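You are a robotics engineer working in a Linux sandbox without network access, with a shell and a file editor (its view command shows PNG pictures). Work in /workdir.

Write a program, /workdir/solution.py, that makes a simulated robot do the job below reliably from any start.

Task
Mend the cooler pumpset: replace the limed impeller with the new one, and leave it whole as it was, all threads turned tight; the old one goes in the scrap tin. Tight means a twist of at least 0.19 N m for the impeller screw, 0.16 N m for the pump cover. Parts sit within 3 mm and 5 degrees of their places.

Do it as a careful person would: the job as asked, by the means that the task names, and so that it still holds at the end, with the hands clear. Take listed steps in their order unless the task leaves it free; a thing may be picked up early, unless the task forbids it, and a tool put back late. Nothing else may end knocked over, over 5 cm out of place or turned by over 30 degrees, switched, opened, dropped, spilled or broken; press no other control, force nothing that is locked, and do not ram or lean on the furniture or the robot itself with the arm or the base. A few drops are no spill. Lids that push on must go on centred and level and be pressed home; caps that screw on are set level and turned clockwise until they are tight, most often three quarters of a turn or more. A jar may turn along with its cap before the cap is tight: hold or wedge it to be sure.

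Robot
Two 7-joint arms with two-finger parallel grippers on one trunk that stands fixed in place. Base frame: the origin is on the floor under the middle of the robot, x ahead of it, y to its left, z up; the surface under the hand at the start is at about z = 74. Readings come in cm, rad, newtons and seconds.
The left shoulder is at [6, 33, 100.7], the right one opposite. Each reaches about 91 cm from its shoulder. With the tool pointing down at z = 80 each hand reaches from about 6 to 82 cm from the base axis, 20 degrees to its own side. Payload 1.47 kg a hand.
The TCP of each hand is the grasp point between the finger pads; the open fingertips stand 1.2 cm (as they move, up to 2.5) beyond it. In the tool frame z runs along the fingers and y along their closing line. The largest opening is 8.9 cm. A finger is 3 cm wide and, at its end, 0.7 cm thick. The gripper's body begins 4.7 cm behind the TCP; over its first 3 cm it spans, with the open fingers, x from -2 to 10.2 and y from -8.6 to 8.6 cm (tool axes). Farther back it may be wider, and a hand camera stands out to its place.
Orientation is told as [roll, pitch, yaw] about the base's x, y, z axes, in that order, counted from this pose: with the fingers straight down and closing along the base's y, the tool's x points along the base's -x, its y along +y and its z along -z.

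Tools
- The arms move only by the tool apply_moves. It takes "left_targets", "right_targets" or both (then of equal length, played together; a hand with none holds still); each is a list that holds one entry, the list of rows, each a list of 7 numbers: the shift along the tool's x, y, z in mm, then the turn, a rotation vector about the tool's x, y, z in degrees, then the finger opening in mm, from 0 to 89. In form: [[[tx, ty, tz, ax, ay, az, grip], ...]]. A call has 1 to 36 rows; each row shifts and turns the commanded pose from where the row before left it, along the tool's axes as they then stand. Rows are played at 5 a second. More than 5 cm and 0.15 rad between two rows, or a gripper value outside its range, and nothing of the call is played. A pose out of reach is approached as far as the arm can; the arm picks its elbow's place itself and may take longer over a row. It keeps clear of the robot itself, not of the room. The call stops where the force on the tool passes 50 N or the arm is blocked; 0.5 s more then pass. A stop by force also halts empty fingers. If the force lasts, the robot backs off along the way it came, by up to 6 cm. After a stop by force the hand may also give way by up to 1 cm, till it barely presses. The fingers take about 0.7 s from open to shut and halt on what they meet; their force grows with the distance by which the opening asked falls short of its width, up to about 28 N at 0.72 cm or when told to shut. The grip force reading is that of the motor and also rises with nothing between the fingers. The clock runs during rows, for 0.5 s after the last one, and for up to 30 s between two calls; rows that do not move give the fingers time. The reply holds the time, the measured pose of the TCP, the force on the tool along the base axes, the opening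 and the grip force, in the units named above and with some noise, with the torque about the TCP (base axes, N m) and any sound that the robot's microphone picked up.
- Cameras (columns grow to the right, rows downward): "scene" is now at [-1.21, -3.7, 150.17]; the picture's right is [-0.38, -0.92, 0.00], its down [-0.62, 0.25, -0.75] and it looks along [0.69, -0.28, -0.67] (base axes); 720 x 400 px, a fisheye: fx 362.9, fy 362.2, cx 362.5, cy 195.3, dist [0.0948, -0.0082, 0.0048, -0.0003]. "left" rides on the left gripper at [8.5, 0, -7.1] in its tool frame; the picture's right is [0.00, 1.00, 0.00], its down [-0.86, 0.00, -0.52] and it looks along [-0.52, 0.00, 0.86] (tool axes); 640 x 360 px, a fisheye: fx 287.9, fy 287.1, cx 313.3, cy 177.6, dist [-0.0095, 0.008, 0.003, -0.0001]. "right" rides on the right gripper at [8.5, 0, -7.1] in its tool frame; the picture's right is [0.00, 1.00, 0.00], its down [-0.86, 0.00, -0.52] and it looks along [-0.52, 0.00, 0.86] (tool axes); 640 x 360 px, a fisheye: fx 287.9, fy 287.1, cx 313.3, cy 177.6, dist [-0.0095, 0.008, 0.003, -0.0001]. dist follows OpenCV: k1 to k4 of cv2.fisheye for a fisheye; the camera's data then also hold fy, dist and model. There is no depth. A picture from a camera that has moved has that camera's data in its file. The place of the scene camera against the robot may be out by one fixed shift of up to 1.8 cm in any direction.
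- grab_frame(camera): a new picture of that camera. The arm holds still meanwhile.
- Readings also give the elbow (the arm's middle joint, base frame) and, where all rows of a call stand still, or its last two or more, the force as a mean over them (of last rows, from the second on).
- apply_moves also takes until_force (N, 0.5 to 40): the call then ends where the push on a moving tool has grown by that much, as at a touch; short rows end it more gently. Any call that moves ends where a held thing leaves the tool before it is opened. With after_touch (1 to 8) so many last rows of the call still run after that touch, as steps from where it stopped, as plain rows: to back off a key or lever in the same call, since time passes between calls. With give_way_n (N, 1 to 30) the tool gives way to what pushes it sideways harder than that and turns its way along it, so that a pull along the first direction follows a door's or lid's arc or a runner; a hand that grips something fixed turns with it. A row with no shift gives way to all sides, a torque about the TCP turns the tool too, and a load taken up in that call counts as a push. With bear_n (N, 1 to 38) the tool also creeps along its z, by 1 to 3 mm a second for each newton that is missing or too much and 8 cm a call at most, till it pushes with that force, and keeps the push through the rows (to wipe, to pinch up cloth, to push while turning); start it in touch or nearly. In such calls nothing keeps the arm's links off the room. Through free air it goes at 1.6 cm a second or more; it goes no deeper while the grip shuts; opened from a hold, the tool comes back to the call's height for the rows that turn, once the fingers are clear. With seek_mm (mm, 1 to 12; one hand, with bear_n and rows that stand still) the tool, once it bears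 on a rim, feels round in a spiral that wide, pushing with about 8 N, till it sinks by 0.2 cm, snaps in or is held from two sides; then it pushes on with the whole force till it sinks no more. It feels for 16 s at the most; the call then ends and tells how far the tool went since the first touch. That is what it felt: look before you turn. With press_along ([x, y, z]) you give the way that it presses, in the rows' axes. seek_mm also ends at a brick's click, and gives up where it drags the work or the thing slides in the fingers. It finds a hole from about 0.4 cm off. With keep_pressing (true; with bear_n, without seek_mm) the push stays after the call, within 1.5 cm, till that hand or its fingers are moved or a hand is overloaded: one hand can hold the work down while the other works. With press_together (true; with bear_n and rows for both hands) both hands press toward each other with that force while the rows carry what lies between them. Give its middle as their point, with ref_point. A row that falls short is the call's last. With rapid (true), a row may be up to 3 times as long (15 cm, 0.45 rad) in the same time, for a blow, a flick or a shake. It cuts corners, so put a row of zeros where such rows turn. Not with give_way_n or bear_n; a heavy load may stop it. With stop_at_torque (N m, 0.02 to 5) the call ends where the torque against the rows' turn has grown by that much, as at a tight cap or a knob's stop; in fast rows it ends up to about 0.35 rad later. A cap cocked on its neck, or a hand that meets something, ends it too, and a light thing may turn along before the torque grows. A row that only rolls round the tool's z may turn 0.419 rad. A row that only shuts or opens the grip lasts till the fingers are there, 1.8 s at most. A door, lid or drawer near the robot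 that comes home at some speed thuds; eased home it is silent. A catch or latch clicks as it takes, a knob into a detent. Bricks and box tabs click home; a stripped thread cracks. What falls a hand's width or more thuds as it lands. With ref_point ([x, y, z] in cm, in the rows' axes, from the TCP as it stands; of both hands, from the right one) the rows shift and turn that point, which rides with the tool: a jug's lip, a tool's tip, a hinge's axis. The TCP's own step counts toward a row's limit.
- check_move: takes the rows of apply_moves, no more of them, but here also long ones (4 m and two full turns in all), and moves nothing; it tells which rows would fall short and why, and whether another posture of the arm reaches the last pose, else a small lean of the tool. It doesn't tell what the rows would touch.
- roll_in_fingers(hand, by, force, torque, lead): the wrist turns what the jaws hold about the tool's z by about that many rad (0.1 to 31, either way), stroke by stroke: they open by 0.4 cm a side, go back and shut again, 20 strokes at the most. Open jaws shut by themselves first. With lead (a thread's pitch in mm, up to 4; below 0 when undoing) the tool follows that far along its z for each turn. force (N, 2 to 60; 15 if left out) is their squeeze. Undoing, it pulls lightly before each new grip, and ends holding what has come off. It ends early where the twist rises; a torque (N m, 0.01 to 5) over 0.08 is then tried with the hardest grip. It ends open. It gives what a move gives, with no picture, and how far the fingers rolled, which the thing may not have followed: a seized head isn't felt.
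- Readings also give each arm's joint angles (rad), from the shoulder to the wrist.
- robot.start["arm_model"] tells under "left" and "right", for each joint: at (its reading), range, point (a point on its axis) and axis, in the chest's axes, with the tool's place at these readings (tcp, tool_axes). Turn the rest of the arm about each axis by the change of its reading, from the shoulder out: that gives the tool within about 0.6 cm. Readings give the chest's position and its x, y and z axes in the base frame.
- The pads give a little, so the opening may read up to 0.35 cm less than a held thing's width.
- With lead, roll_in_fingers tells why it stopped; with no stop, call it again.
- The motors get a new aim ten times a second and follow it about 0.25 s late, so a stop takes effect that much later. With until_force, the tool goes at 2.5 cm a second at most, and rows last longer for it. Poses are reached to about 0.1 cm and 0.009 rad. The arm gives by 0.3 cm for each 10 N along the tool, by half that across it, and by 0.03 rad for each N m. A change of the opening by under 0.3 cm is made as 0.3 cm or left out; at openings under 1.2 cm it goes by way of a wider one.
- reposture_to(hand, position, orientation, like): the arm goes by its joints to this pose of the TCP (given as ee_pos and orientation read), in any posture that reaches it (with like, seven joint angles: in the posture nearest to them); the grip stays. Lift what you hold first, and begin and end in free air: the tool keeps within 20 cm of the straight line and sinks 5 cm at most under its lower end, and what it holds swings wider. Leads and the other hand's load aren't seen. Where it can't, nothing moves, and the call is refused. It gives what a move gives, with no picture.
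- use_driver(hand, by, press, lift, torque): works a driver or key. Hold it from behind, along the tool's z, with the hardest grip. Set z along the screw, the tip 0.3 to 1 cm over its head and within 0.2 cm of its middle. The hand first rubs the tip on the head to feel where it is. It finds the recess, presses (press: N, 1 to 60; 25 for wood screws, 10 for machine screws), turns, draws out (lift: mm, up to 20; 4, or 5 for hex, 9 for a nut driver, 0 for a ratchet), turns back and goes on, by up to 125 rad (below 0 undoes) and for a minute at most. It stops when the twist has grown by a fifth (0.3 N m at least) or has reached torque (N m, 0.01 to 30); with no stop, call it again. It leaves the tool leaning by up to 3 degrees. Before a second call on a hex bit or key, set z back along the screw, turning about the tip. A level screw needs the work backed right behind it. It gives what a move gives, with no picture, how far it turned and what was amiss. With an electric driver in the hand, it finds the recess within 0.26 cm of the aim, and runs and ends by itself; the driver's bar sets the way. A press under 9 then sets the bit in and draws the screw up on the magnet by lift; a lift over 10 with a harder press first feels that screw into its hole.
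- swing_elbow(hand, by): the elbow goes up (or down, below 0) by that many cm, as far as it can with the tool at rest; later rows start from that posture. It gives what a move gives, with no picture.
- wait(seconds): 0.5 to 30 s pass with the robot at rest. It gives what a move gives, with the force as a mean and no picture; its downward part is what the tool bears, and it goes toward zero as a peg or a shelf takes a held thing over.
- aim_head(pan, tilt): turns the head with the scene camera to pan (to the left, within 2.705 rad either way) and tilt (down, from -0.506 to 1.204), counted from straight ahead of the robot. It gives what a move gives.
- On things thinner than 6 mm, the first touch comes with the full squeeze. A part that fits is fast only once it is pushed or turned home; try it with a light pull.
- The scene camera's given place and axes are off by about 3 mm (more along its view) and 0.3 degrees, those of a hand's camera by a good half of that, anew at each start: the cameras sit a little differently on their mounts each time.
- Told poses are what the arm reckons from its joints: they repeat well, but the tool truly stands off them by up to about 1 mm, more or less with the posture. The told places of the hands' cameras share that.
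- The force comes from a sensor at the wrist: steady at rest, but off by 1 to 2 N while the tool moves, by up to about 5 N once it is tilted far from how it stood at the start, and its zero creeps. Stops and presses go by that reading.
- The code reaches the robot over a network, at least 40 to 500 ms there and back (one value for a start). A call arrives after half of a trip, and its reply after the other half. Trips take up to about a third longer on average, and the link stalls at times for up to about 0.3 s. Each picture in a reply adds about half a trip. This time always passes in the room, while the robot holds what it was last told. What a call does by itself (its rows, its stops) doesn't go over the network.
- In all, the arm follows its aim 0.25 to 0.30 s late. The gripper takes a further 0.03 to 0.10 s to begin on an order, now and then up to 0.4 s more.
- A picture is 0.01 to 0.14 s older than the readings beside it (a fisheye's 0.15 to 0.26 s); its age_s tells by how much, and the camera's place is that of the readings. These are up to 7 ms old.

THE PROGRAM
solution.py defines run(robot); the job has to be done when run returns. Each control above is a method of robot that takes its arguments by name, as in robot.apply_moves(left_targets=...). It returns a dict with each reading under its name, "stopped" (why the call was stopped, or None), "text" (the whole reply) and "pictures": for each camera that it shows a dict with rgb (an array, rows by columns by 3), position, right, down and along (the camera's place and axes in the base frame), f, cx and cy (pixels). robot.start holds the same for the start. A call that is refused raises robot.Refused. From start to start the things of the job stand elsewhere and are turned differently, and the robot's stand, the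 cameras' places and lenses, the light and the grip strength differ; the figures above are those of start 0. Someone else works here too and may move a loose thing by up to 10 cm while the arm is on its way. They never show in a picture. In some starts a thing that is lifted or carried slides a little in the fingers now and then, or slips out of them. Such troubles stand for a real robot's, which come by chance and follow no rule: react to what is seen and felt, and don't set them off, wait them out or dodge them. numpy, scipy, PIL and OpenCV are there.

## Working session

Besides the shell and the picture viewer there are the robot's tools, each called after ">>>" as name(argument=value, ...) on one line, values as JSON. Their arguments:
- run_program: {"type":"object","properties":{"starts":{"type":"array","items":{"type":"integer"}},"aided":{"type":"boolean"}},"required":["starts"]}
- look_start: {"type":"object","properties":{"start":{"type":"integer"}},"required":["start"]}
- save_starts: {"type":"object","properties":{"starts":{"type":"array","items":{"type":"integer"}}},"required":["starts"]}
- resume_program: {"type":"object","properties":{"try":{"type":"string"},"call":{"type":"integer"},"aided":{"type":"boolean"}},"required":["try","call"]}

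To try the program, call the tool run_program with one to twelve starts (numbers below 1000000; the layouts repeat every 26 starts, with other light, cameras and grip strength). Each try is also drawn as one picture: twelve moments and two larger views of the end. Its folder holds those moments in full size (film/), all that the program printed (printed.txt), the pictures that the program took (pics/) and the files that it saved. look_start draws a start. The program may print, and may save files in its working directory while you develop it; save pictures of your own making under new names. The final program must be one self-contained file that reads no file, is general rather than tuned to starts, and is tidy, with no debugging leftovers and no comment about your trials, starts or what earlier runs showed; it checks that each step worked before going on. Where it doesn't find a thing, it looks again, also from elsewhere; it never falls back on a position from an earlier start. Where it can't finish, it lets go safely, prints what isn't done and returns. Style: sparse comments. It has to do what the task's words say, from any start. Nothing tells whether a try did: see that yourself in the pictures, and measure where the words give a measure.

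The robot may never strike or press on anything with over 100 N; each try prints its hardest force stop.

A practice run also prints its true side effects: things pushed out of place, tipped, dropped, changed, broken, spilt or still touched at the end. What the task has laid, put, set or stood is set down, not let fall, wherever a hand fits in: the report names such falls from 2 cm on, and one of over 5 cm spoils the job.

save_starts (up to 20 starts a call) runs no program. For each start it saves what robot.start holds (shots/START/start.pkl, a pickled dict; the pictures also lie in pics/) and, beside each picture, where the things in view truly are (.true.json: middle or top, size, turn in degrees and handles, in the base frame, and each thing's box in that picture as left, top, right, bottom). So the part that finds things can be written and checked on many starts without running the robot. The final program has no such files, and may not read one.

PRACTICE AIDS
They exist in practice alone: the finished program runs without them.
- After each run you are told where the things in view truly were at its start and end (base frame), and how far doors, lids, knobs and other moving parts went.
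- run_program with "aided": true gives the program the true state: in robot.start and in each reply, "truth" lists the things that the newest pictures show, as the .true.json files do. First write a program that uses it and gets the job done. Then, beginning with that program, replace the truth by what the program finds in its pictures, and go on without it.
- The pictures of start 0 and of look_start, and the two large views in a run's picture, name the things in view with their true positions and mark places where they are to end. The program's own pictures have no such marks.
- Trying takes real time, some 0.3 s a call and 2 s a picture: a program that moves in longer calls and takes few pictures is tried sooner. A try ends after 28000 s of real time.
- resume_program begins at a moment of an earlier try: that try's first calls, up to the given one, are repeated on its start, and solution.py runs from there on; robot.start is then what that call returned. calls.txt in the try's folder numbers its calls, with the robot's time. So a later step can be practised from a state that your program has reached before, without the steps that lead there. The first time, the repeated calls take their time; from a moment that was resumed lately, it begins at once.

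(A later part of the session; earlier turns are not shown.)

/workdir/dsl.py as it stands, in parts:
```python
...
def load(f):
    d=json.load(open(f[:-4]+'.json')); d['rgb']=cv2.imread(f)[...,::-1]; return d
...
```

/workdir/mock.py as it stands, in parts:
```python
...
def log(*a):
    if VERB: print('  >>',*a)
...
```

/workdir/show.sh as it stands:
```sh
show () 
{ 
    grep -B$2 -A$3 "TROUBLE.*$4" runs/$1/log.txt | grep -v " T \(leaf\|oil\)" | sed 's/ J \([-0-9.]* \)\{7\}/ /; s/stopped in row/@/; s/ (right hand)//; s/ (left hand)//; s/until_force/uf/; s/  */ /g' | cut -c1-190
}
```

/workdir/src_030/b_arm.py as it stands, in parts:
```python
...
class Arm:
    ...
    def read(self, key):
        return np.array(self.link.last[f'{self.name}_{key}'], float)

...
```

```bash
cd /workdir && source show.sh; grep -n "use_driver" runs/030_start405/log.txt | sed 's/ J \([-0-9.]* \)\{7\}/ /' | cut -c1-260; show 030_start405 26 1 "too tight"; echo; grep -h "passed its limit" runs/0[12][0-9]_start*/log.txt runs/030*/log.txt | grep -o "limit at [0-9]* N" | sort | uniq -c | sort -k4 -n
```

```text
101:54 t206.7 R use_driver {'by': -2.44, 'press': 10, 'lift': 4} [64.68, -9.55, 99.6] [-1.7 -0.7 -1.7] F [-0.1, 0.1, -0.6] Tz 0.0 w 3.12  turned: -2.409
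196:108 t374.7 R use_driver {'by': -2.44, 'press': 10, 'lift': 4} [64.95, -10.12, 99.32] [  -1.    -0.3 -137.3] F [-0.7, 0.0, -0.7] Tz 0.0 w 3.12  turned: -2.409
391:222 t705.1 R use_driver {'by': 12.57, 'press': 10, 'lift': 4, 'torque': 0.38} [64.9, -10.02, 99.18] [ -0.8   0.1 -98.5] F [0.0, 0.2, 0.6] Tz 0.02 w 3.12 the twist has grown turned: 0.332 stopped: the twist has grown
96 t325.0 R r8 [69.08, -36.83, 81.96] [ 0. 0.2 -178.7] F [-0.2, 0.2, 0.3] Tz -0.01 w 3.45 
 T stubby screwdriver [69.4, -36.9, 79.5] tilt 83 yaw -11.0 rel [0.31 0.08 2.46]
97 t326.9 R r5 [69.08, -36.86, 88.05] [ 0. 0.2 -178.7] F [-0.1, -0.4, 0.0] Tz 0.01 w 5.01 
 >> plan screwdriver 4.11 Pose(p=array([ 68.98, -36.78, 81.95]), yaw=np.float64(-178.7265124488261), tilt=array([ 0., -0., 0.]))
 >> route right None 0 [ 69. -37. 88.] [ 69. -37. 88.] [89, 89, 89]
98 t329.3 R r8 [68.92, -36.73, 88.03] [ 0. 0.1 -178.8] F [-0.2, 0.0, 0.4] Tz -0.01 w 5.4 
99 grab_frame {'camera': 'right'}
 >> sight screwdriver [ 68.9 -37.01 74.76] 0.91
 >> flats 90.01
100 t330.6 R r1 [68.96, -37.05, 87.64] [ 0.1 0.1 179.8] F [-0.1, -0.5, 0.6] Tz 0.0 w 5.4 
101 t333.7 R r12 {'uf': 5.0} [68.86, -36.99, 82.0] [ 0.1 0. 179.8] F [0.0, -0.2, 0.3] Tz 0.01 w 5.4 
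102 t335.0 R r1 [68.87, -36.99, 82.03] [ 0.1 0. 179.9] F [-0.1, -0.4, 0.1] Tz 0.01 w 3.45 
 T stubby screwdriver [69.4, -37.0, 79.5] tilt 83 yaw 2.0 rel [0.53 0. 2.53]
103 t337.8 R r8 [68.91, -36.99, 81.99] [ 0. -0.2 -89.9] F [-0.5, 0.0, 0.3] Tz 0.01 w 3.12 
 T stubby screwdriver [69.3, -37.0, 79.5] tilt 82 yaw 0.0 rel [-0. 0.39 2.49]
104 t339.7 R r6 [68.91, -37.0, 87.27] [ 0.1 -0.2 -89.9] F [-0.3, 0.3, -0.7] Tz 0.0 w 3.12 
 T stubby screwdriver [69.3, -37.0, 84.8] tilt 82 yaw 0.0 rel [0.01 0.39 2.47]
 >> route right screwdriver 0 [ 69. -37. 87.] [ 65. -10. 103.] [88, 88, 88, 88, 88, 88, 89, 95, 96, 100, 102, 102, 102]
105 t344.3 R r19 [65.07, -9.97, 102.66] [ 0. 0.2 -8.7] F [-0.1, 0.1, -0.5] Tz 0.0 w 3.12 
 T stubby screwdriver [65.1, -9.6, 100.2] tilt 82 yaw 84.0 rel [0.02 0.37 2.46]
106 t346.5 R r7 {'uf': 3.0} [65.08, -9.93, 100.03] [ 0. 0.2 -8.8] F [-0.1, 0.2, -0.5] Tz 0.01 w 3.12 
 T stubby screwdriver [65.1, -9.6, 97.6] tilt 83 yaw 84.0 rel [0.02 0.33 2.43]
107 t347.8 R r3 [65.08, -9.92, 100.06] [ 0. 0.2 -8.8] F [-0.1, 0.2, -0.6] Tz 0.01 w 3.12 
108 t374.7 R use_driver {'by': -2.44, 'press': 10, 'lift': 4} [64.95, -10.12, 99.32] [ -1. -0.3 -137.3] F [-0.7, 0.0, -0.7] Tz 0.0 w 3.12 turned: -2.409
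 T stubby screwdriver [65.2, -10.3, 96.9] tilt 84 yaw -41.0 rel [0.07 0.35 2.41]
 >> tip [-0.16 -0.09 1.51]
 >> TROUBLE the screw was still too tight for the fingers
 >> route right screwdriver 0 [ 65. -10. 99.] [ 69. -37. 88.] [102, 102, 102, 101, 96, 95, 89, 88, 88, 88, 88, 88]

     15 limit at 50 N
      1 limit at 51 N
      1 limit at 54 N
      1 limit at 56 N
      1 limit at 62 N
      1 limit at 128 N
      1 limit at 146 N
      1 limit at 152 N
```

```bash
cd /workdir && source show.sh; grep -n "T impeller screw" runs/030_start413/log.txt | cut -c1-120 | head -40; show 030_start413 16 1 "no longer"; show 030_start413 12 1 "met something"
```

```text
120:        T impeller screw [65.0, -10.0, 91.4] tilt 0 yaw 48.0 
146:        T impeller screw [65.0, -10.0, 91.5] tilt 0 yaw -13.0 rel [ 0.06 -0.02  2.89]
152:        T impeller screw [65.0, -10.0, 91.6] tilt 0 yaw -73.0 rel [ 0.06 -0.03  2.87]
163:        T impeller screw [65.0, -10.0, 91.7] tilt 0 yaw 167.0 rel [ 0.05 -0.03  2.92]
169:        T impeller screw [65.0, -10.0, 91.8] tilt 0 yaw 108.0 rel [-0.   -0.02  2.87]
181:        T impeller screw [65.0, -10.0, 91.9] tilt 0 yaw -11.0 rel [ 0.02 -0.02  2.93]
183:        T impeller screw [65.0, -10.0, 92.1] tilt 0 yaw -11.0 rel [ 0.01 -0.02  2.91]
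185:        T impeller screw [65.0, -10.0, 92.4] tilt 0 yaw -11.0 rel [-0.   -0.04  2.93]
187:        T impeller screw [65.0, -10.0, 91.9] tilt 0 yaw -11.0 rel [ 0.02 -0.01  2.89]
192:        T impeller screw [64.5, -9.9, 92.3] tilt 60 yaw 53.0 rel [1.09 0.03 1.9 ]
195:        T impeller screw [57.9, -7.6, 74.9] tilt 172 yaw -167.0 
293:        T impeller screw [58.0, -5.0, 74.5] tilt 61 yaw 178.0 
372:        T impeller screw [58.0, -5.3, 74.7] tilt 39 yaw 178.0 rel [-0.92  0.13  2.06]
375:        T impeller screw [55.8, 23.8, 77.5] tilt 33 yaw -92.0 rel [-0.92  0.19  2.02]
377:        T impeller screw [55.8, 23.8, 75.8] tilt 33 yaw -92.0 rel [-0.91  0.26  2.02]
381:        T impeller screw [56.5, 23.0, 74.9] tilt 132 yaw -142.0 rel [ 1.87 -0.63  4.89]
407:        T impeller screw [56.7, 23.1, 74.9] tilt 149 yaw -153.0 rel [-0.99  0.2   1.84]
410:        T impeller screw [55.8, 24.8, 80.5] tilt 57 yaw 125.0 rel [-1.01  0.27  1.84]
412:        T impeller screw [55.8, 24.8, 77.6] tilt 57 yaw 125.0 rel [-1.    0.17  1.87]
414:        T impeller screw [55.8, 24.8, 76.0] tilt 57 yaw 125.0 rel [-1.01  0.25  1.84]
418:        T impeller screw [55.5, 23.4, 74.5] tilt 60 yaw -142.0 rel [2.7  0.53 4.77]
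444:        T impeller screw [55.5, 23.3, 74.5] tilt 60 yaw -142.0 rel [-1.29  0.    2.12]
447:        T impeller screw [51.4, 4.3, 79.9] tilt 4 yaw 115.0 rel [-1.34  0.04  2.07]
449:        T impeller screw [51.5, 4.3, 77.2] tilt 4 yaw 115.0 rel [-1.28  0.04  2.07]
454:        T impeller screw [51.6, 4.3, 77.2] tilt 4 yaw 115.0 rel [-1.31 -0.02  2.02]
458:        T impeller screw [51.5, 4.3, 76.5] tilt 0 yaw 116.0 rel [-4.44 -0.03  3.89]
469:        T impeller screw [51.6, 4.4, 76.5] tilt 0 yaw 117.0 rel [-0.02  0.04  2.91]
473:        T impeller screw [51.6, 4.3, 78.3] tilt 0 yaw 117.0 rel [-0.06  0.03  2.86]
476:        T impeller screw [65.0, -9.9, 94.3] tilt 0 yaw 159.0 rel [0.04 0.02 2.88]
478:        T impeller screw [65.0, -10.0, 91.9] tilt 0 yaw 159.0 rel [-0.   -0.02  2.91]
482:        T impeller screw [65.0, -10.0, 91.8] tilt 0 yaw -141.0 rel [ 0.04 -0.02  2.95]
488:        T impeller screw [65.0, -10.0, 91.7] tilt 0 yaw -79.0 rel [ 0.03 -0.03  2.97]
499:        T impeller screw [65.0, -10.0, 91.6] tilt 0 yaw 44.0 rel [ 0.07 -0.02  2.93]
505:        T impeller screw [65.0, -10.0, 91.5] tilt 0 yaw 108.0 rel [ 0.01 -0.02  2.98]
516:        T impeller screw [65.0, -10.0, 91.4] tilt 0 yaw -131.0 rel [-0.03 -0.01  2.95]
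 >> insert new impeller 0.01
131 t391.6 R r1 [64.96, -10.03, 93.06] [ 0. -0.1 -8.8] F [0.6, -0.2, -0.2] Tz 0.0 w 3.41 
132 t393.9 R r4 [64.98, -9.98, 95.11] [ 0. -0.1 -8.8] F [0.1, -0.4, 0.0] Tz 0.0 w 0.0 
133 t396.9 R r15 {'uf': 2.0} [65.01, -9.99, 94.13] [ 0. -0.1 -8.8] F [0.2, -0.2, 0.4] Tz 0.0 w 0.0 @ 11: TOUCH
134 t397.9 R r1 [64.99, -9.98, 94.69] [ 0. -0.1 -8.8] F [0.1, -0.5, -0.1] Tz 0.0 w 0.0 
 >> top new impeller -0.01
 >> STEP fit_screw
 >> route right None 0 [ 65. -10. 95.] [52. 4. 84.] [97, 97, 97, 96, 94, 88, 87, 85, 84, 84, 84, 84, 84]
135 t402.3 R r17 [51.98, 4.02, 84.15] [ 0. 0. -141.3] F [0.6, -0.3, 0.1] Tz 0.0 w 2.2 
136 grab_frame {'camera': 'right'}
 >> sight limed impeller [51.5 4.31 74. ] 0.99
137 t404.1 R r2 [51.49, 4.3, 80.88] [ 0.1 0.1 -141.3] F [0.1, -0.2, 0.2] Tz -0.01 w 2.2 
138 t406.0 R r5 {'uf': 3.0} [51.51, 4.27, 79.54] [ 0. 0. -141.3] F [0.5, -0.6, -0.1] Tz 0.0 w 2.2 
139 t409.9 R r10 [51.5, 4.25, 79.57] [ -0.1 0.2 -51.1] F [0.6, -0.4, 0.3] Tz -0.01 w 1.27 
140 t412.4 R r8 {'uf': 2.0} [51.53, 4.31, 79.29] [ -0.1 0.1 -51.2] F [0.5, -0.1, 0.1] Tz 0.0 w 1.27 @ 8: TOUCH
141 t413.9 R r2 [51.52, 4.31, 79.28] [ -0.1 0.1 -51.1] F [0.7, -0.5, 0.1] Tz 0.0 w 0.0 
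 >> TROUBLE the screw is no longer in the limed impeller
 >> STEP fit_screw
 >> route right None 0 [57. -4. 81.] [56. -7. 83.] [91, 91, 91, 91, 91, 91, 91, 91, 90, 88]
182 t546.6 R r17 [55.58, -6.88, 83.32] [ 5.3 14.2 -131.1] F [0.1, -0.5, 0.5] Tz 0.03 w 1.15 
183 grab_frame {'camera': 'right'}
 >> route right None 0 [56. -7. 83.] [57. -7. 84.] [88, 88, 88, 88, 88, 88]
184 t550.6 R r13 [56.8, -6.96, 83.6] [ 14.7 -2.6 -52.2] F [0.1, -0.3, 0.6] Tz 0.02 w 1.15 
185 grab_frame {'camera': 'right'}
 >> check screw [58.32 -5.08 74.6 ] [57.52 -4.9 74.17] [ 0.86 -0.15 0.48] 1.96
 >> across screw 61.0 11.09 Pose(p=array([57.49, -4.9 , 76.7 ]), yaw=np.float64(-10.0), tilt=array([0., 0., 0.])) -61.0 0.0
 >> route right None 0 [57. -7. 84.] [57. -5. 85.] [92, 92, 92, 92, 92, 91]
186 t557.7 R r18 [57.52, -4.89, 84.99] [ 0.2 0.1 -10.1] F [0.1, -0.6, 0.5] Tz 0.0 w 3.56 
187 t562.7 R r28 {'uf': 3.0} [57.59, -4.85, 79.32] [ 0.2 -0.1 -10.2] F [0.2, -0.3, 0.7] Tz 0.01 w 3.56 @ 21: TOUCH
188 t564.0 R r14 {'uf': 3.0} [57.54, -4.82, 79.31] [ 0.2 -0.1 -10.2] F [0.5, -0.6, 0.9] Tz 0.0 w 3.56 @ 2: TOUCH
 >> TROUBLE the fingers met something above the fallen screw
 >> STEP fit_screw
```

```bash
cd /workdir && sed -n 178,204p runs/030_start413/log.txt | sed 's/ J \([-0-9.]* \)\{7\}/ /' | cut -c1-200; echo; sed -n 176,200p runs/030_start412/log.txt | sed 's/ J \([-0-9.]* \)\{7\}/ /' | cut -c1-200
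```

```text
101 t314.9 R r2  [64.99, -9.98, 94.73] [ 0.  -0.2 51.3] F [1.1, -0.2, 1.9] Tz 0.02 w 0.87 
   >> screw height 0.44
102 t318.4 R r13  [65.01, -9.98, 94.83] [ 0.  -0.2 -8.6] F [0.3, -0.1, -0.4] Tz 0.0 w 0.87 
        T impeller screw [65.0, -10.0, 91.9] tilt 0 yaw -11.0 rel [ 0.02 -0.02  2.93]
103 t319.8 R r3  [65.0, -9.98, 95.01] [ 0.  -0.2 -8.8] F [0.1, -0.1, -0.4] Tz -0.01 w 0.87 
        T impeller screw [65.0, -10.0, 92.1] tilt 0 yaw -11.0 rel [ 0.01 -0.02  2.91]
104 t321.2 R r3 {'until_force': 2.5} [64.99, -9.96, 95.33] [ 0.  -0.2 -8.8] F [0.3, -0.3, -0.2] Tz -0.01 w 0.87 
        T impeller screw [65.0, -10.0, 92.4] tilt 0 yaw -11.0 rel [-0.   -0.04  2.93]
105 t323.9 R r8 {'until_force': 2.0} [65.01, -9.99, 94.79] [ 0.  -0.2 -8.8] F [0.4, -0.2, -0.1] Tz 0.0 w 0.87 stopped in row 8 (right hand): TOUCH
        T impeller screw [65.0, -10.0, 91.9] tilt 0 yaw -11.0 rel [ 0.02 -0.01  2.89]
106 t325.3 R r2  [65.01, -9.99, 94.79] [ 0.  -0.2 -8.8] F [0.1, -0.3, 0.1] Tz 0.0 w 3.07 
107 t327.0 R r4 {'until_force': 5.0} [64.97, -9.96, 93.05] [-0.1  0.4 -8.7] F [0.2, -0.4, 0.0] Tz 0.0 w 3.07 
108 t328.7 R r3  [64.98, -9.96, 93.08] [ 0.   0.1 -8.7] F [0.1, -0.3, 0.8] Tz 0.0 w 1.89 
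109 t330.7 R r11 {'until_force': 10} [65.53, -10.14, 94.22] [ 1.4 -0.9 -9. ] F [9.7, -1.4, 4.8] Tz -0.03 w 1.83 stopped in row 5 (right hand): TOUCH
        T impeller screw [64.5, -9.9, 92.3] tilt 60 yaw 53.0 rel [1.09 0.03 1.9 ]
        T limed impeller [65.0, -10.0, 90.8] tilt 3 yaw -83.0 rel [ 0.6  -0.03  3.41]
110 t333.2 R r8 {'until_force': 10} [65.27, -10.06, 95.89] [ 0.1 -0.4 -8.9] F [3.9, -0.8, -0.1] Tz -0.01 w 1.77  heard: thud
        T impeller screw [57.9, -7.6, 74.9] tilt 172 yaw -167.0 
        T limed impeller [64.9, -10.0, 92.5] tilt 6 yaw -78.0 rel [ 0.4  -0.    3.39]
   >> route right limed impeller 0 [ 65. -10.  96.] [52.  4. 81.] [99, 99, 99, 98, 96, 90, 84, 82, 82]
111 t338.0 R r19  [51.92, 3.99, 80.55] [ -0.2   0.1 -36.1] F [0.1, -0.2, -0.7] Tz 0.0 w 1.77 
112 t340.3 R r14 {'until_force': 2.5} [51.95, 3.96, 79.05] [ -0.2   0.1 -36.1] F [0.5, 0.0, -0.6] Tz 0.0 w 1.77 stopped in row 8 (right hand): TOUCH
113 t341.7 R r13 {'until_force': 2.5} [51.97, 3.98, 79.05] [ -0.2   0.1 -36.1] F [0.5, -0.2, -0.1] Tz 0.0 w 1.77 stopped in row 3 (right hand): TOUCH
   >> put limed impeller [52.  4. 74.] 0.9
114 t343.4 R r3  [51.96, 4.0, 82.09] [ -0.1   0.1 -36.1] F [0.6, -0.1, -0.7] Tz 0.0 w 3.41 
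   >> STEP fit_impeller
   >> plan new impeller 1.34 Pose(p=array([ 71.21, -21.17,  78.15]), yaw=np.float64(-244.72124920750446), tilt=array([-0., -0.,  0.]))

98 t292.4 R r13  [65.02, -5.0, 94.81] [-0.2  0.1 -4.6] F [0.9, 0.8, 0.4] Tz 0.02 w 0.88 
99 t293.7 R r3  [65.02, -4.99, 94.81] [-0.3  0.1 -4.6] F [0.2, 0.9, -4.4] Tz 0.02 w 0.88 
100 t298.1 R r16  [65.0, -5.03, 95.13] [ 0.2  0.  55.4] F [0.1, 0.5, -0.1] Tz 0.04 w 1.36 
101 t300.6 R r9 {'until_force': 2.0} [64.97, -5.01, 94.76] [ 0.2  0.  55.5] F [0.1, -0.1, 0.6] Tz 0.03 w 1.36 stopped in row 9 (right hand): TOUCH
102 t306.4 R r2  [64.97, -5.03, 94.82] [ 0.2  0.  55.5] F [-0.4, 0.3, 2.5] Tz 0.02 w 0.88 
   >> screw height 0.44
103 t309.7 R r13  [64.98, -5.0, 94.85] [-0.1 -0.3 -4.4] F [0.0, 0.9, 0.5] Tz 0.03 w 0.88 
        T impeller screw [65.0, -5.0, 91.9] tilt 0 yaw -14.0 rel [-0.01  0.01  2.95]
104 t310.9 R r3  [64.99, -5.01, 95.07] [-0.1 -0.3 -4.7] F [0.1, 0.3, -0.1] Tz 0.03 w 0.88 
        T impeller screw [65.0, -5.0, 92.1] tilt 0 yaw -14.0 rel [0.01 0.02 2.97]
105 t312.1 R r3 {'until_force': 2.5} [64.96, -5.01, 95.35] [-0.1 -0.3 -4.6] F [0.2, 0.5, -0.2] Tz 0.02 w 0.88 
        T impeller screw [65.0, -5.0, 92.4] tilt 0 yaw -14.0 rel [-0.02  0.02  2.95]
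106 t314.3 R r8 {'until_force': 2.0} [64.97, -4.99, 94.91] [-0.2  0.  -4.6] F [0.3, 0.4, -0.3] Tz 0.03 w 0.88 stopped in row 8 (right hand): TOUCH
        T impeller screw [65.0, -5.0, 91.9] tilt 0 yaw -14.0 rel [-0.03  0.    3.01]
107 t315.8 R r2  [64.97, -4.99, 94.9] [-0.1  0.  -4.6] F [0.1, 0.3, -0.4] Tz 0.02 w 3.07 
108 t317.2 R r4 {'until_force': 5.0} [65.04, -5.03, 93.08] [-0.1  0.  -4.7] F [0.3, 0.5, 0.0] Tz 0.03 w 3.07 
109 t318.6 R r3  [65.02, -5.01, 93.11] [-0.1  0.  -4.6] F [-0.1, 0.6, 0.3] Tz 0.03 w 1.89 
110 t321.5 R r11 {'until_force': 10} [64.98, -5.0, 96.4] [-0.1  0.  -4.6] F [0.0, 0.3, -0.5] Tz 0.03 w 1.89 
        T impeller screw [65.0, -4.9, 94.7] tilt 0 yaw -14.0 rel [-0.01  0.1   1.7 ]
        T limed impeller [64.9, -5.0, 93.6] tilt 0 yaw -90.0 rel [ 0.08 -0.    2.8 ]
   >> route right limed impeller 0 [65. -5. 96.] [50.  4. 81.] [99, 99, 99, 97, 94, 88, 82, 82]
111 t325.9 R r18  [49.96, 3.96, 81.15] [  0.1  -0.2 -34.8] F [0.0, 0.6, 0.1] Tz 0.02 w 1.84 
        T impeller screw [50.0, 4.0, 79.5] tilt 0 yaw -33.0 rel [-0.01  0.05  1.65]
        T limed impeller [49.9, 4.0, 78.4] tilt 0 yaw -113.0 rel [ 0.08 -0.01  2.75]
112 t329.0 R r16 {'until_force': 2.5} [50.0, 3.97, 78.2] [  0.1  -0.1 -34.8] F [0.1, 0.5, 0.0] Tz 0.03 w 1.84 stopped in row 13 (right hand): TOUCH
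```

```bash
cd /workdir && cat ed.py && cat > mkfinal.sh <<'EOF'
cat src/a_vision.py src/b_arm.py src/c_bench.py src/d_hands.py src/e_job.py | grep -v '^ *log(' > ${1:-solution.py}
python3 -c "import ast;ast.parse(open('${1:-solution.py}').read())"
EOF
sh mkfinal.sh final_try.py; wc -l final_try.py; awk 'length>120{print FILENAME": "FNR": "length": "$0}' final_try.py; python3 -m pyflakes final_try.py 2>&1 | head; python3 -m pycodestyle --max-line-length=120 final_try.py 2>&1 | head; grep -n "#" final_try.py | cut -c1-170; head -30 mock.py
```

```text
def sub(f,a,b,n=1):
    s=open('src/'+f).read()
    assert s.count(a)==n,(f,a,s.count(a))
    open('src/'+f,'w').write(s.replace(a,b))
def span(f,a,b,new):
    s=open('src/'+f).read()
    i=s.index(a); j=s.index(b,i) if b else len(s)
    open('src/'+f,'w').write(s[:i]+new+s[j:])
1552 final_try.py
final_try.py: 100: 121:         self.masks = {'grey': self.seen, 'beige': self.mask('beige') * ramp(smooth(abs(change).max(2), 1.5), 0.02, 0.06)}
final_try.py: 401: 122:         points = self.part.hull(self.foot, np.array([np.sin(np.radians(self.slant)), 0, -np.cos(np.radians(self.slant))]))
final_try.py: 971: 122:                 yield cost + 4 * max(1.5 - room, 0) + arm.strain(pose) / 2 + abs(pitch) / 40 + 0.5 * arm.parked, arm, pose
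final_try.py: 1343: 121:         wanted = {self.strainer: TABLE + self.strainer.seat, self.driver: TABLE + 0.76, self.new: TABLE, self.tin: TABLE}
final_try.py: 1397: 124:             arm.lower(replace(self.over_seat(self.screw, self.screw.rest), yaw=arm.aim.yaw), force=2.0, step=0.08, past=0.1)
python3.13: No module named pyflakes
python3.13: No module named pycodestyle
164:    outline: list  # convex, as rings of radius and height
165:    look: tuple  # a colour and the rings that it fills
166:    middle: float = 0.0  # where it is gripped when it lies on its side
167:    width: float = 0.0  # between the fingers, when it is gripped from above
168:    grip: float = 0.0  # height of the TCP then
170:    entry: float = 0.0  # how far it slides onto the pump
171:    rest: float = 0.0  # how much of that is thread
173:    least: float = 0.45  # the score from which it counts as found
174:    state: str = 'laid'  # or 'fitted', 'held', 'riding', 'lost'
243:    # Radius, height, the angle between the surface's normal and the axis, and a weight: yellow above zero.
263:    LYING = 0.6  # about how high its middle is above what it lies on
311:            # Once it leans on its head it rocks onto it at a touch.
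435:    REACH, SAFE_REACH = 64.4, 63.0  # the second leaves the arm room to give way at a touch
692:            # Near its highest yaw the arm swings its elbow out, and would twist round close by the shoulder.
955:            # The lowest corner of the fingers goes down to whatever the part lies on.
968:                # A screw that is laid down with its head too low falls back onto it.
1453:                # A screw that slips over a bore is felt for there first.
import pickle,json,sys,io,contextlib
src=''.join(open('src/'+f).read() for f in ['a_vision.py','b_arm.py','c_bench.py','d_hands.py','e_job.py'])
exec(src)
VERB=len(sys.argv)>1
def log(*a):
    if VERB: print('  >>',*a)
np.set_printoptions(precision=2,suppress=True)
class Refused(Exception): pass
class Mock:
    Refused=Refused
    def __init__(s,d):
        s.d=d; s.t=0; s.p={};s.R={};s.yaw={};s.w={}; s.worst=0; s.j7=0; s.n=0; s.pics=0
        for h in('left','right'):
            s.p[h]=np.array(d[h+'_ee_pos']); s.R[h]=Rotation.from_euler('xyz',d[h+'_orientation']).as_matrix()*[-1,1,-1]; s.yaw[h]=0; s.w[h]=8.88
        s.start=s.rep(); s.start['pictures']=d['pictures']; s.want=0
    def j(s,h):
        sd=1 if h=='left' else -1
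        az=np.degrees(np.arctan2(s.p[h][1]-33*sd,s.p[h][0]-6))
        return np.radians(sd*(s.yaw[h]-az))-np.pi
    def rep(s):
        r={'stopped':None,'text':'','clock':s.t}
        for h in('left','right'):
            r[h+'_ee_pos']=list(s.p[h]); r[h+'_orientation']=list(Rotation.from_matrix(s.R[h]*[-1,1,-1]).as_euler('xyz')); r[h+'_grip_width']=s.w[h]
            r[h+'_joint angles']=[0,(np.hypot(s.p[h][0]-6,abs(s.p[h][1])-33)-47)/20,0,0,0,0,s.j(h)]; r[h+'_torque']=[0,0,0.4]; r[h+'_force']=[0,0,0]
        return r
    def apply_moves(s,**kw):
        s.n+=1
        for h in('left','right'):
            if h+'_targets' not in kw: continue
            rows=kw[h+'_targets'][0]; assert 1<=len(rows)<=36
```

```bash
cd /workdir && ls shots | head -3; ls shots/0 shots/0/pics 2>/dev/null | head -20; python3 - <<'EOF'
import json,glob
f=sorted(glob.glob('shots/0/**/*scene*.true.json',recursive=True))[0]
d=json.load(open(f))
for t in (d if isinstance(d,list) else d.get('things',d)): print(t)
EOF
ls runs/030_start404 runs/030_start404/pics | head -70; head -20 runs/030_start404/calls.txt | cut -c1-200
```

```text
0
1
10
shots/0:
pics
start.pkl

shots/0/pics:
000_left.json
000_left.png
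000_left.true.json
000_right.json
000_right.png
000_right.true.json
000_scene.json
000_scene.png
000_scene.true.json
{'name': 'new impeller', 'centre': [43.8, -19.0, 75.4], 'size': [3.7, 3.7, 2.8], 'yaw': -116.0, 'tilt': 0, 'foot_top_z': [74.0, 76.8], 'box': [340, 288, 356, 303]}
{'name': 'pump cover', 'centre': [65.0, -5.0, 90.6], 'size': [5.6, 5.6, 3.8], 'yaw': -90.0, 'tilt': 0, 'foot_top_z': [88.7, 92.5]}
{'name': 'pump strainer', 'centre': [65.0, -5.0, 91.3], 'size': [6.9, 6.9, 7.6], 'yaw': -90.0, 'tilt': 0, 'foot_top_z': [87.5, 95.1], 'box': [246, 191, 278, 227]}
{'name': 'kpump scrap', 'top': [58.8, 13.2, 74.4], 'size': [12.4, 9.4], 'yaw': -75.0}
runs/030_start404:
calls.txt
film
film.png
log.txt
pics
printed.txt
solution.py

runs/030_start404/pics:
000_left.json
000_left.png
000_right.json
000_right.png
000_scene.json
000_scene.png
005_scene.json
005_scene.png
006_left.json
006_left.png
007_right.json
007_right.png
015_right.json
015_right.png
068_right.json
068_right.png
090_right.json
090_right.png
092_right.json
092_right.png
096_left.json
096_left.png
098_left.json
098_left.png
152_right.json
152_right.png
165_right.json
165_right.png
215_right.json
215_right.png
234_right.json
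234_right.png
258_right.json
258_right.png
276_left.json
276_left.png
281_left.json
281_left.png
286_left.json
286_left.png
287_left.json
287_left.png
1 2.4 s reposture_to
2 4.9 s reposture_to
3 6.3 s aim_head
4 6.8 s grab_frame
5 7.5 s grab_frame
6 8.0 s grab_frame
7 17.7 s reposture_to
8 20.7 s apply_moves
9 24.8 s reposture_to
10 30.4 s apply_moves
11 30.7 s grab_frame
12 33.0 s apply_moves
13 36.1 s apply_moves
14 37.2 s apply_moves
15 39.0 s apply_moves
16 40.7 s apply_moves
17 42.2 s apply_moves
18 46.0 s apply_moves
19 48.1 s apply_moves
20 49.3 s apply_moves
```

```bash
cd /workdir && python3 - <<'EOF'
from PIL import Image
import json,numpy as np
ims=[]
for f in ['runs/030_start404/pics/015_right.png','runs/030_start406/pics/'+sorted(x for x in __import__('os').listdir('runs/030_start406/pics') if x.endswith('left.png'))[2]]:
    im=Image.open(f).convert('RGB'); print(f,im.size)
    ims.append(im.crop((190,40,440,290)).resize((750,750),Image.LANCZOS))
o=Image.new('RGB',(1500,750)); [o.paste(i,(750*k,0)) for k,i in enumerate(ims)]; o.save('v/str.png')
EOF
for s in runs/030_start*; do echo $s $(grep "T pump strainer" $s/log.txt | awk '{for(i=1;i<=NF;i++) if($i=="yaw") print $(i+1)}' | uniq | tr '\n' ' '); done
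```

```text
runs/030_start404/pics/015_right.png (640, 360)
runs/030_start406/pics/015_left.png (640, 360)
runs/030_start402 -90.0 -148.0 -75.0
runs/030_start403 -90.0 -148.0 -72.0
runs/030_start404 -90.0 -131.0 -90.0 -89.0
runs/030_start405 -90.0 -128.0 -74.0
runs/030_start406 -90.0 -139.0 30.0
runs/030_start407 -90.0 -147.0 -75.0 -74.0
runs/030_start408 -90.0 -135.0 -75.0
runs/030_start409 -90.0 -151.0 -75.0
runs/030_start410 -90.0 -148.0 -75.0 -76.0
runs/030_start411 -90.0 -151.0 -150.0 -151.0 -77.0
runs/030_start412 -90.0 -148.0 -75.0
runs/030_start413 -90.0 -151.0 -75.0
```

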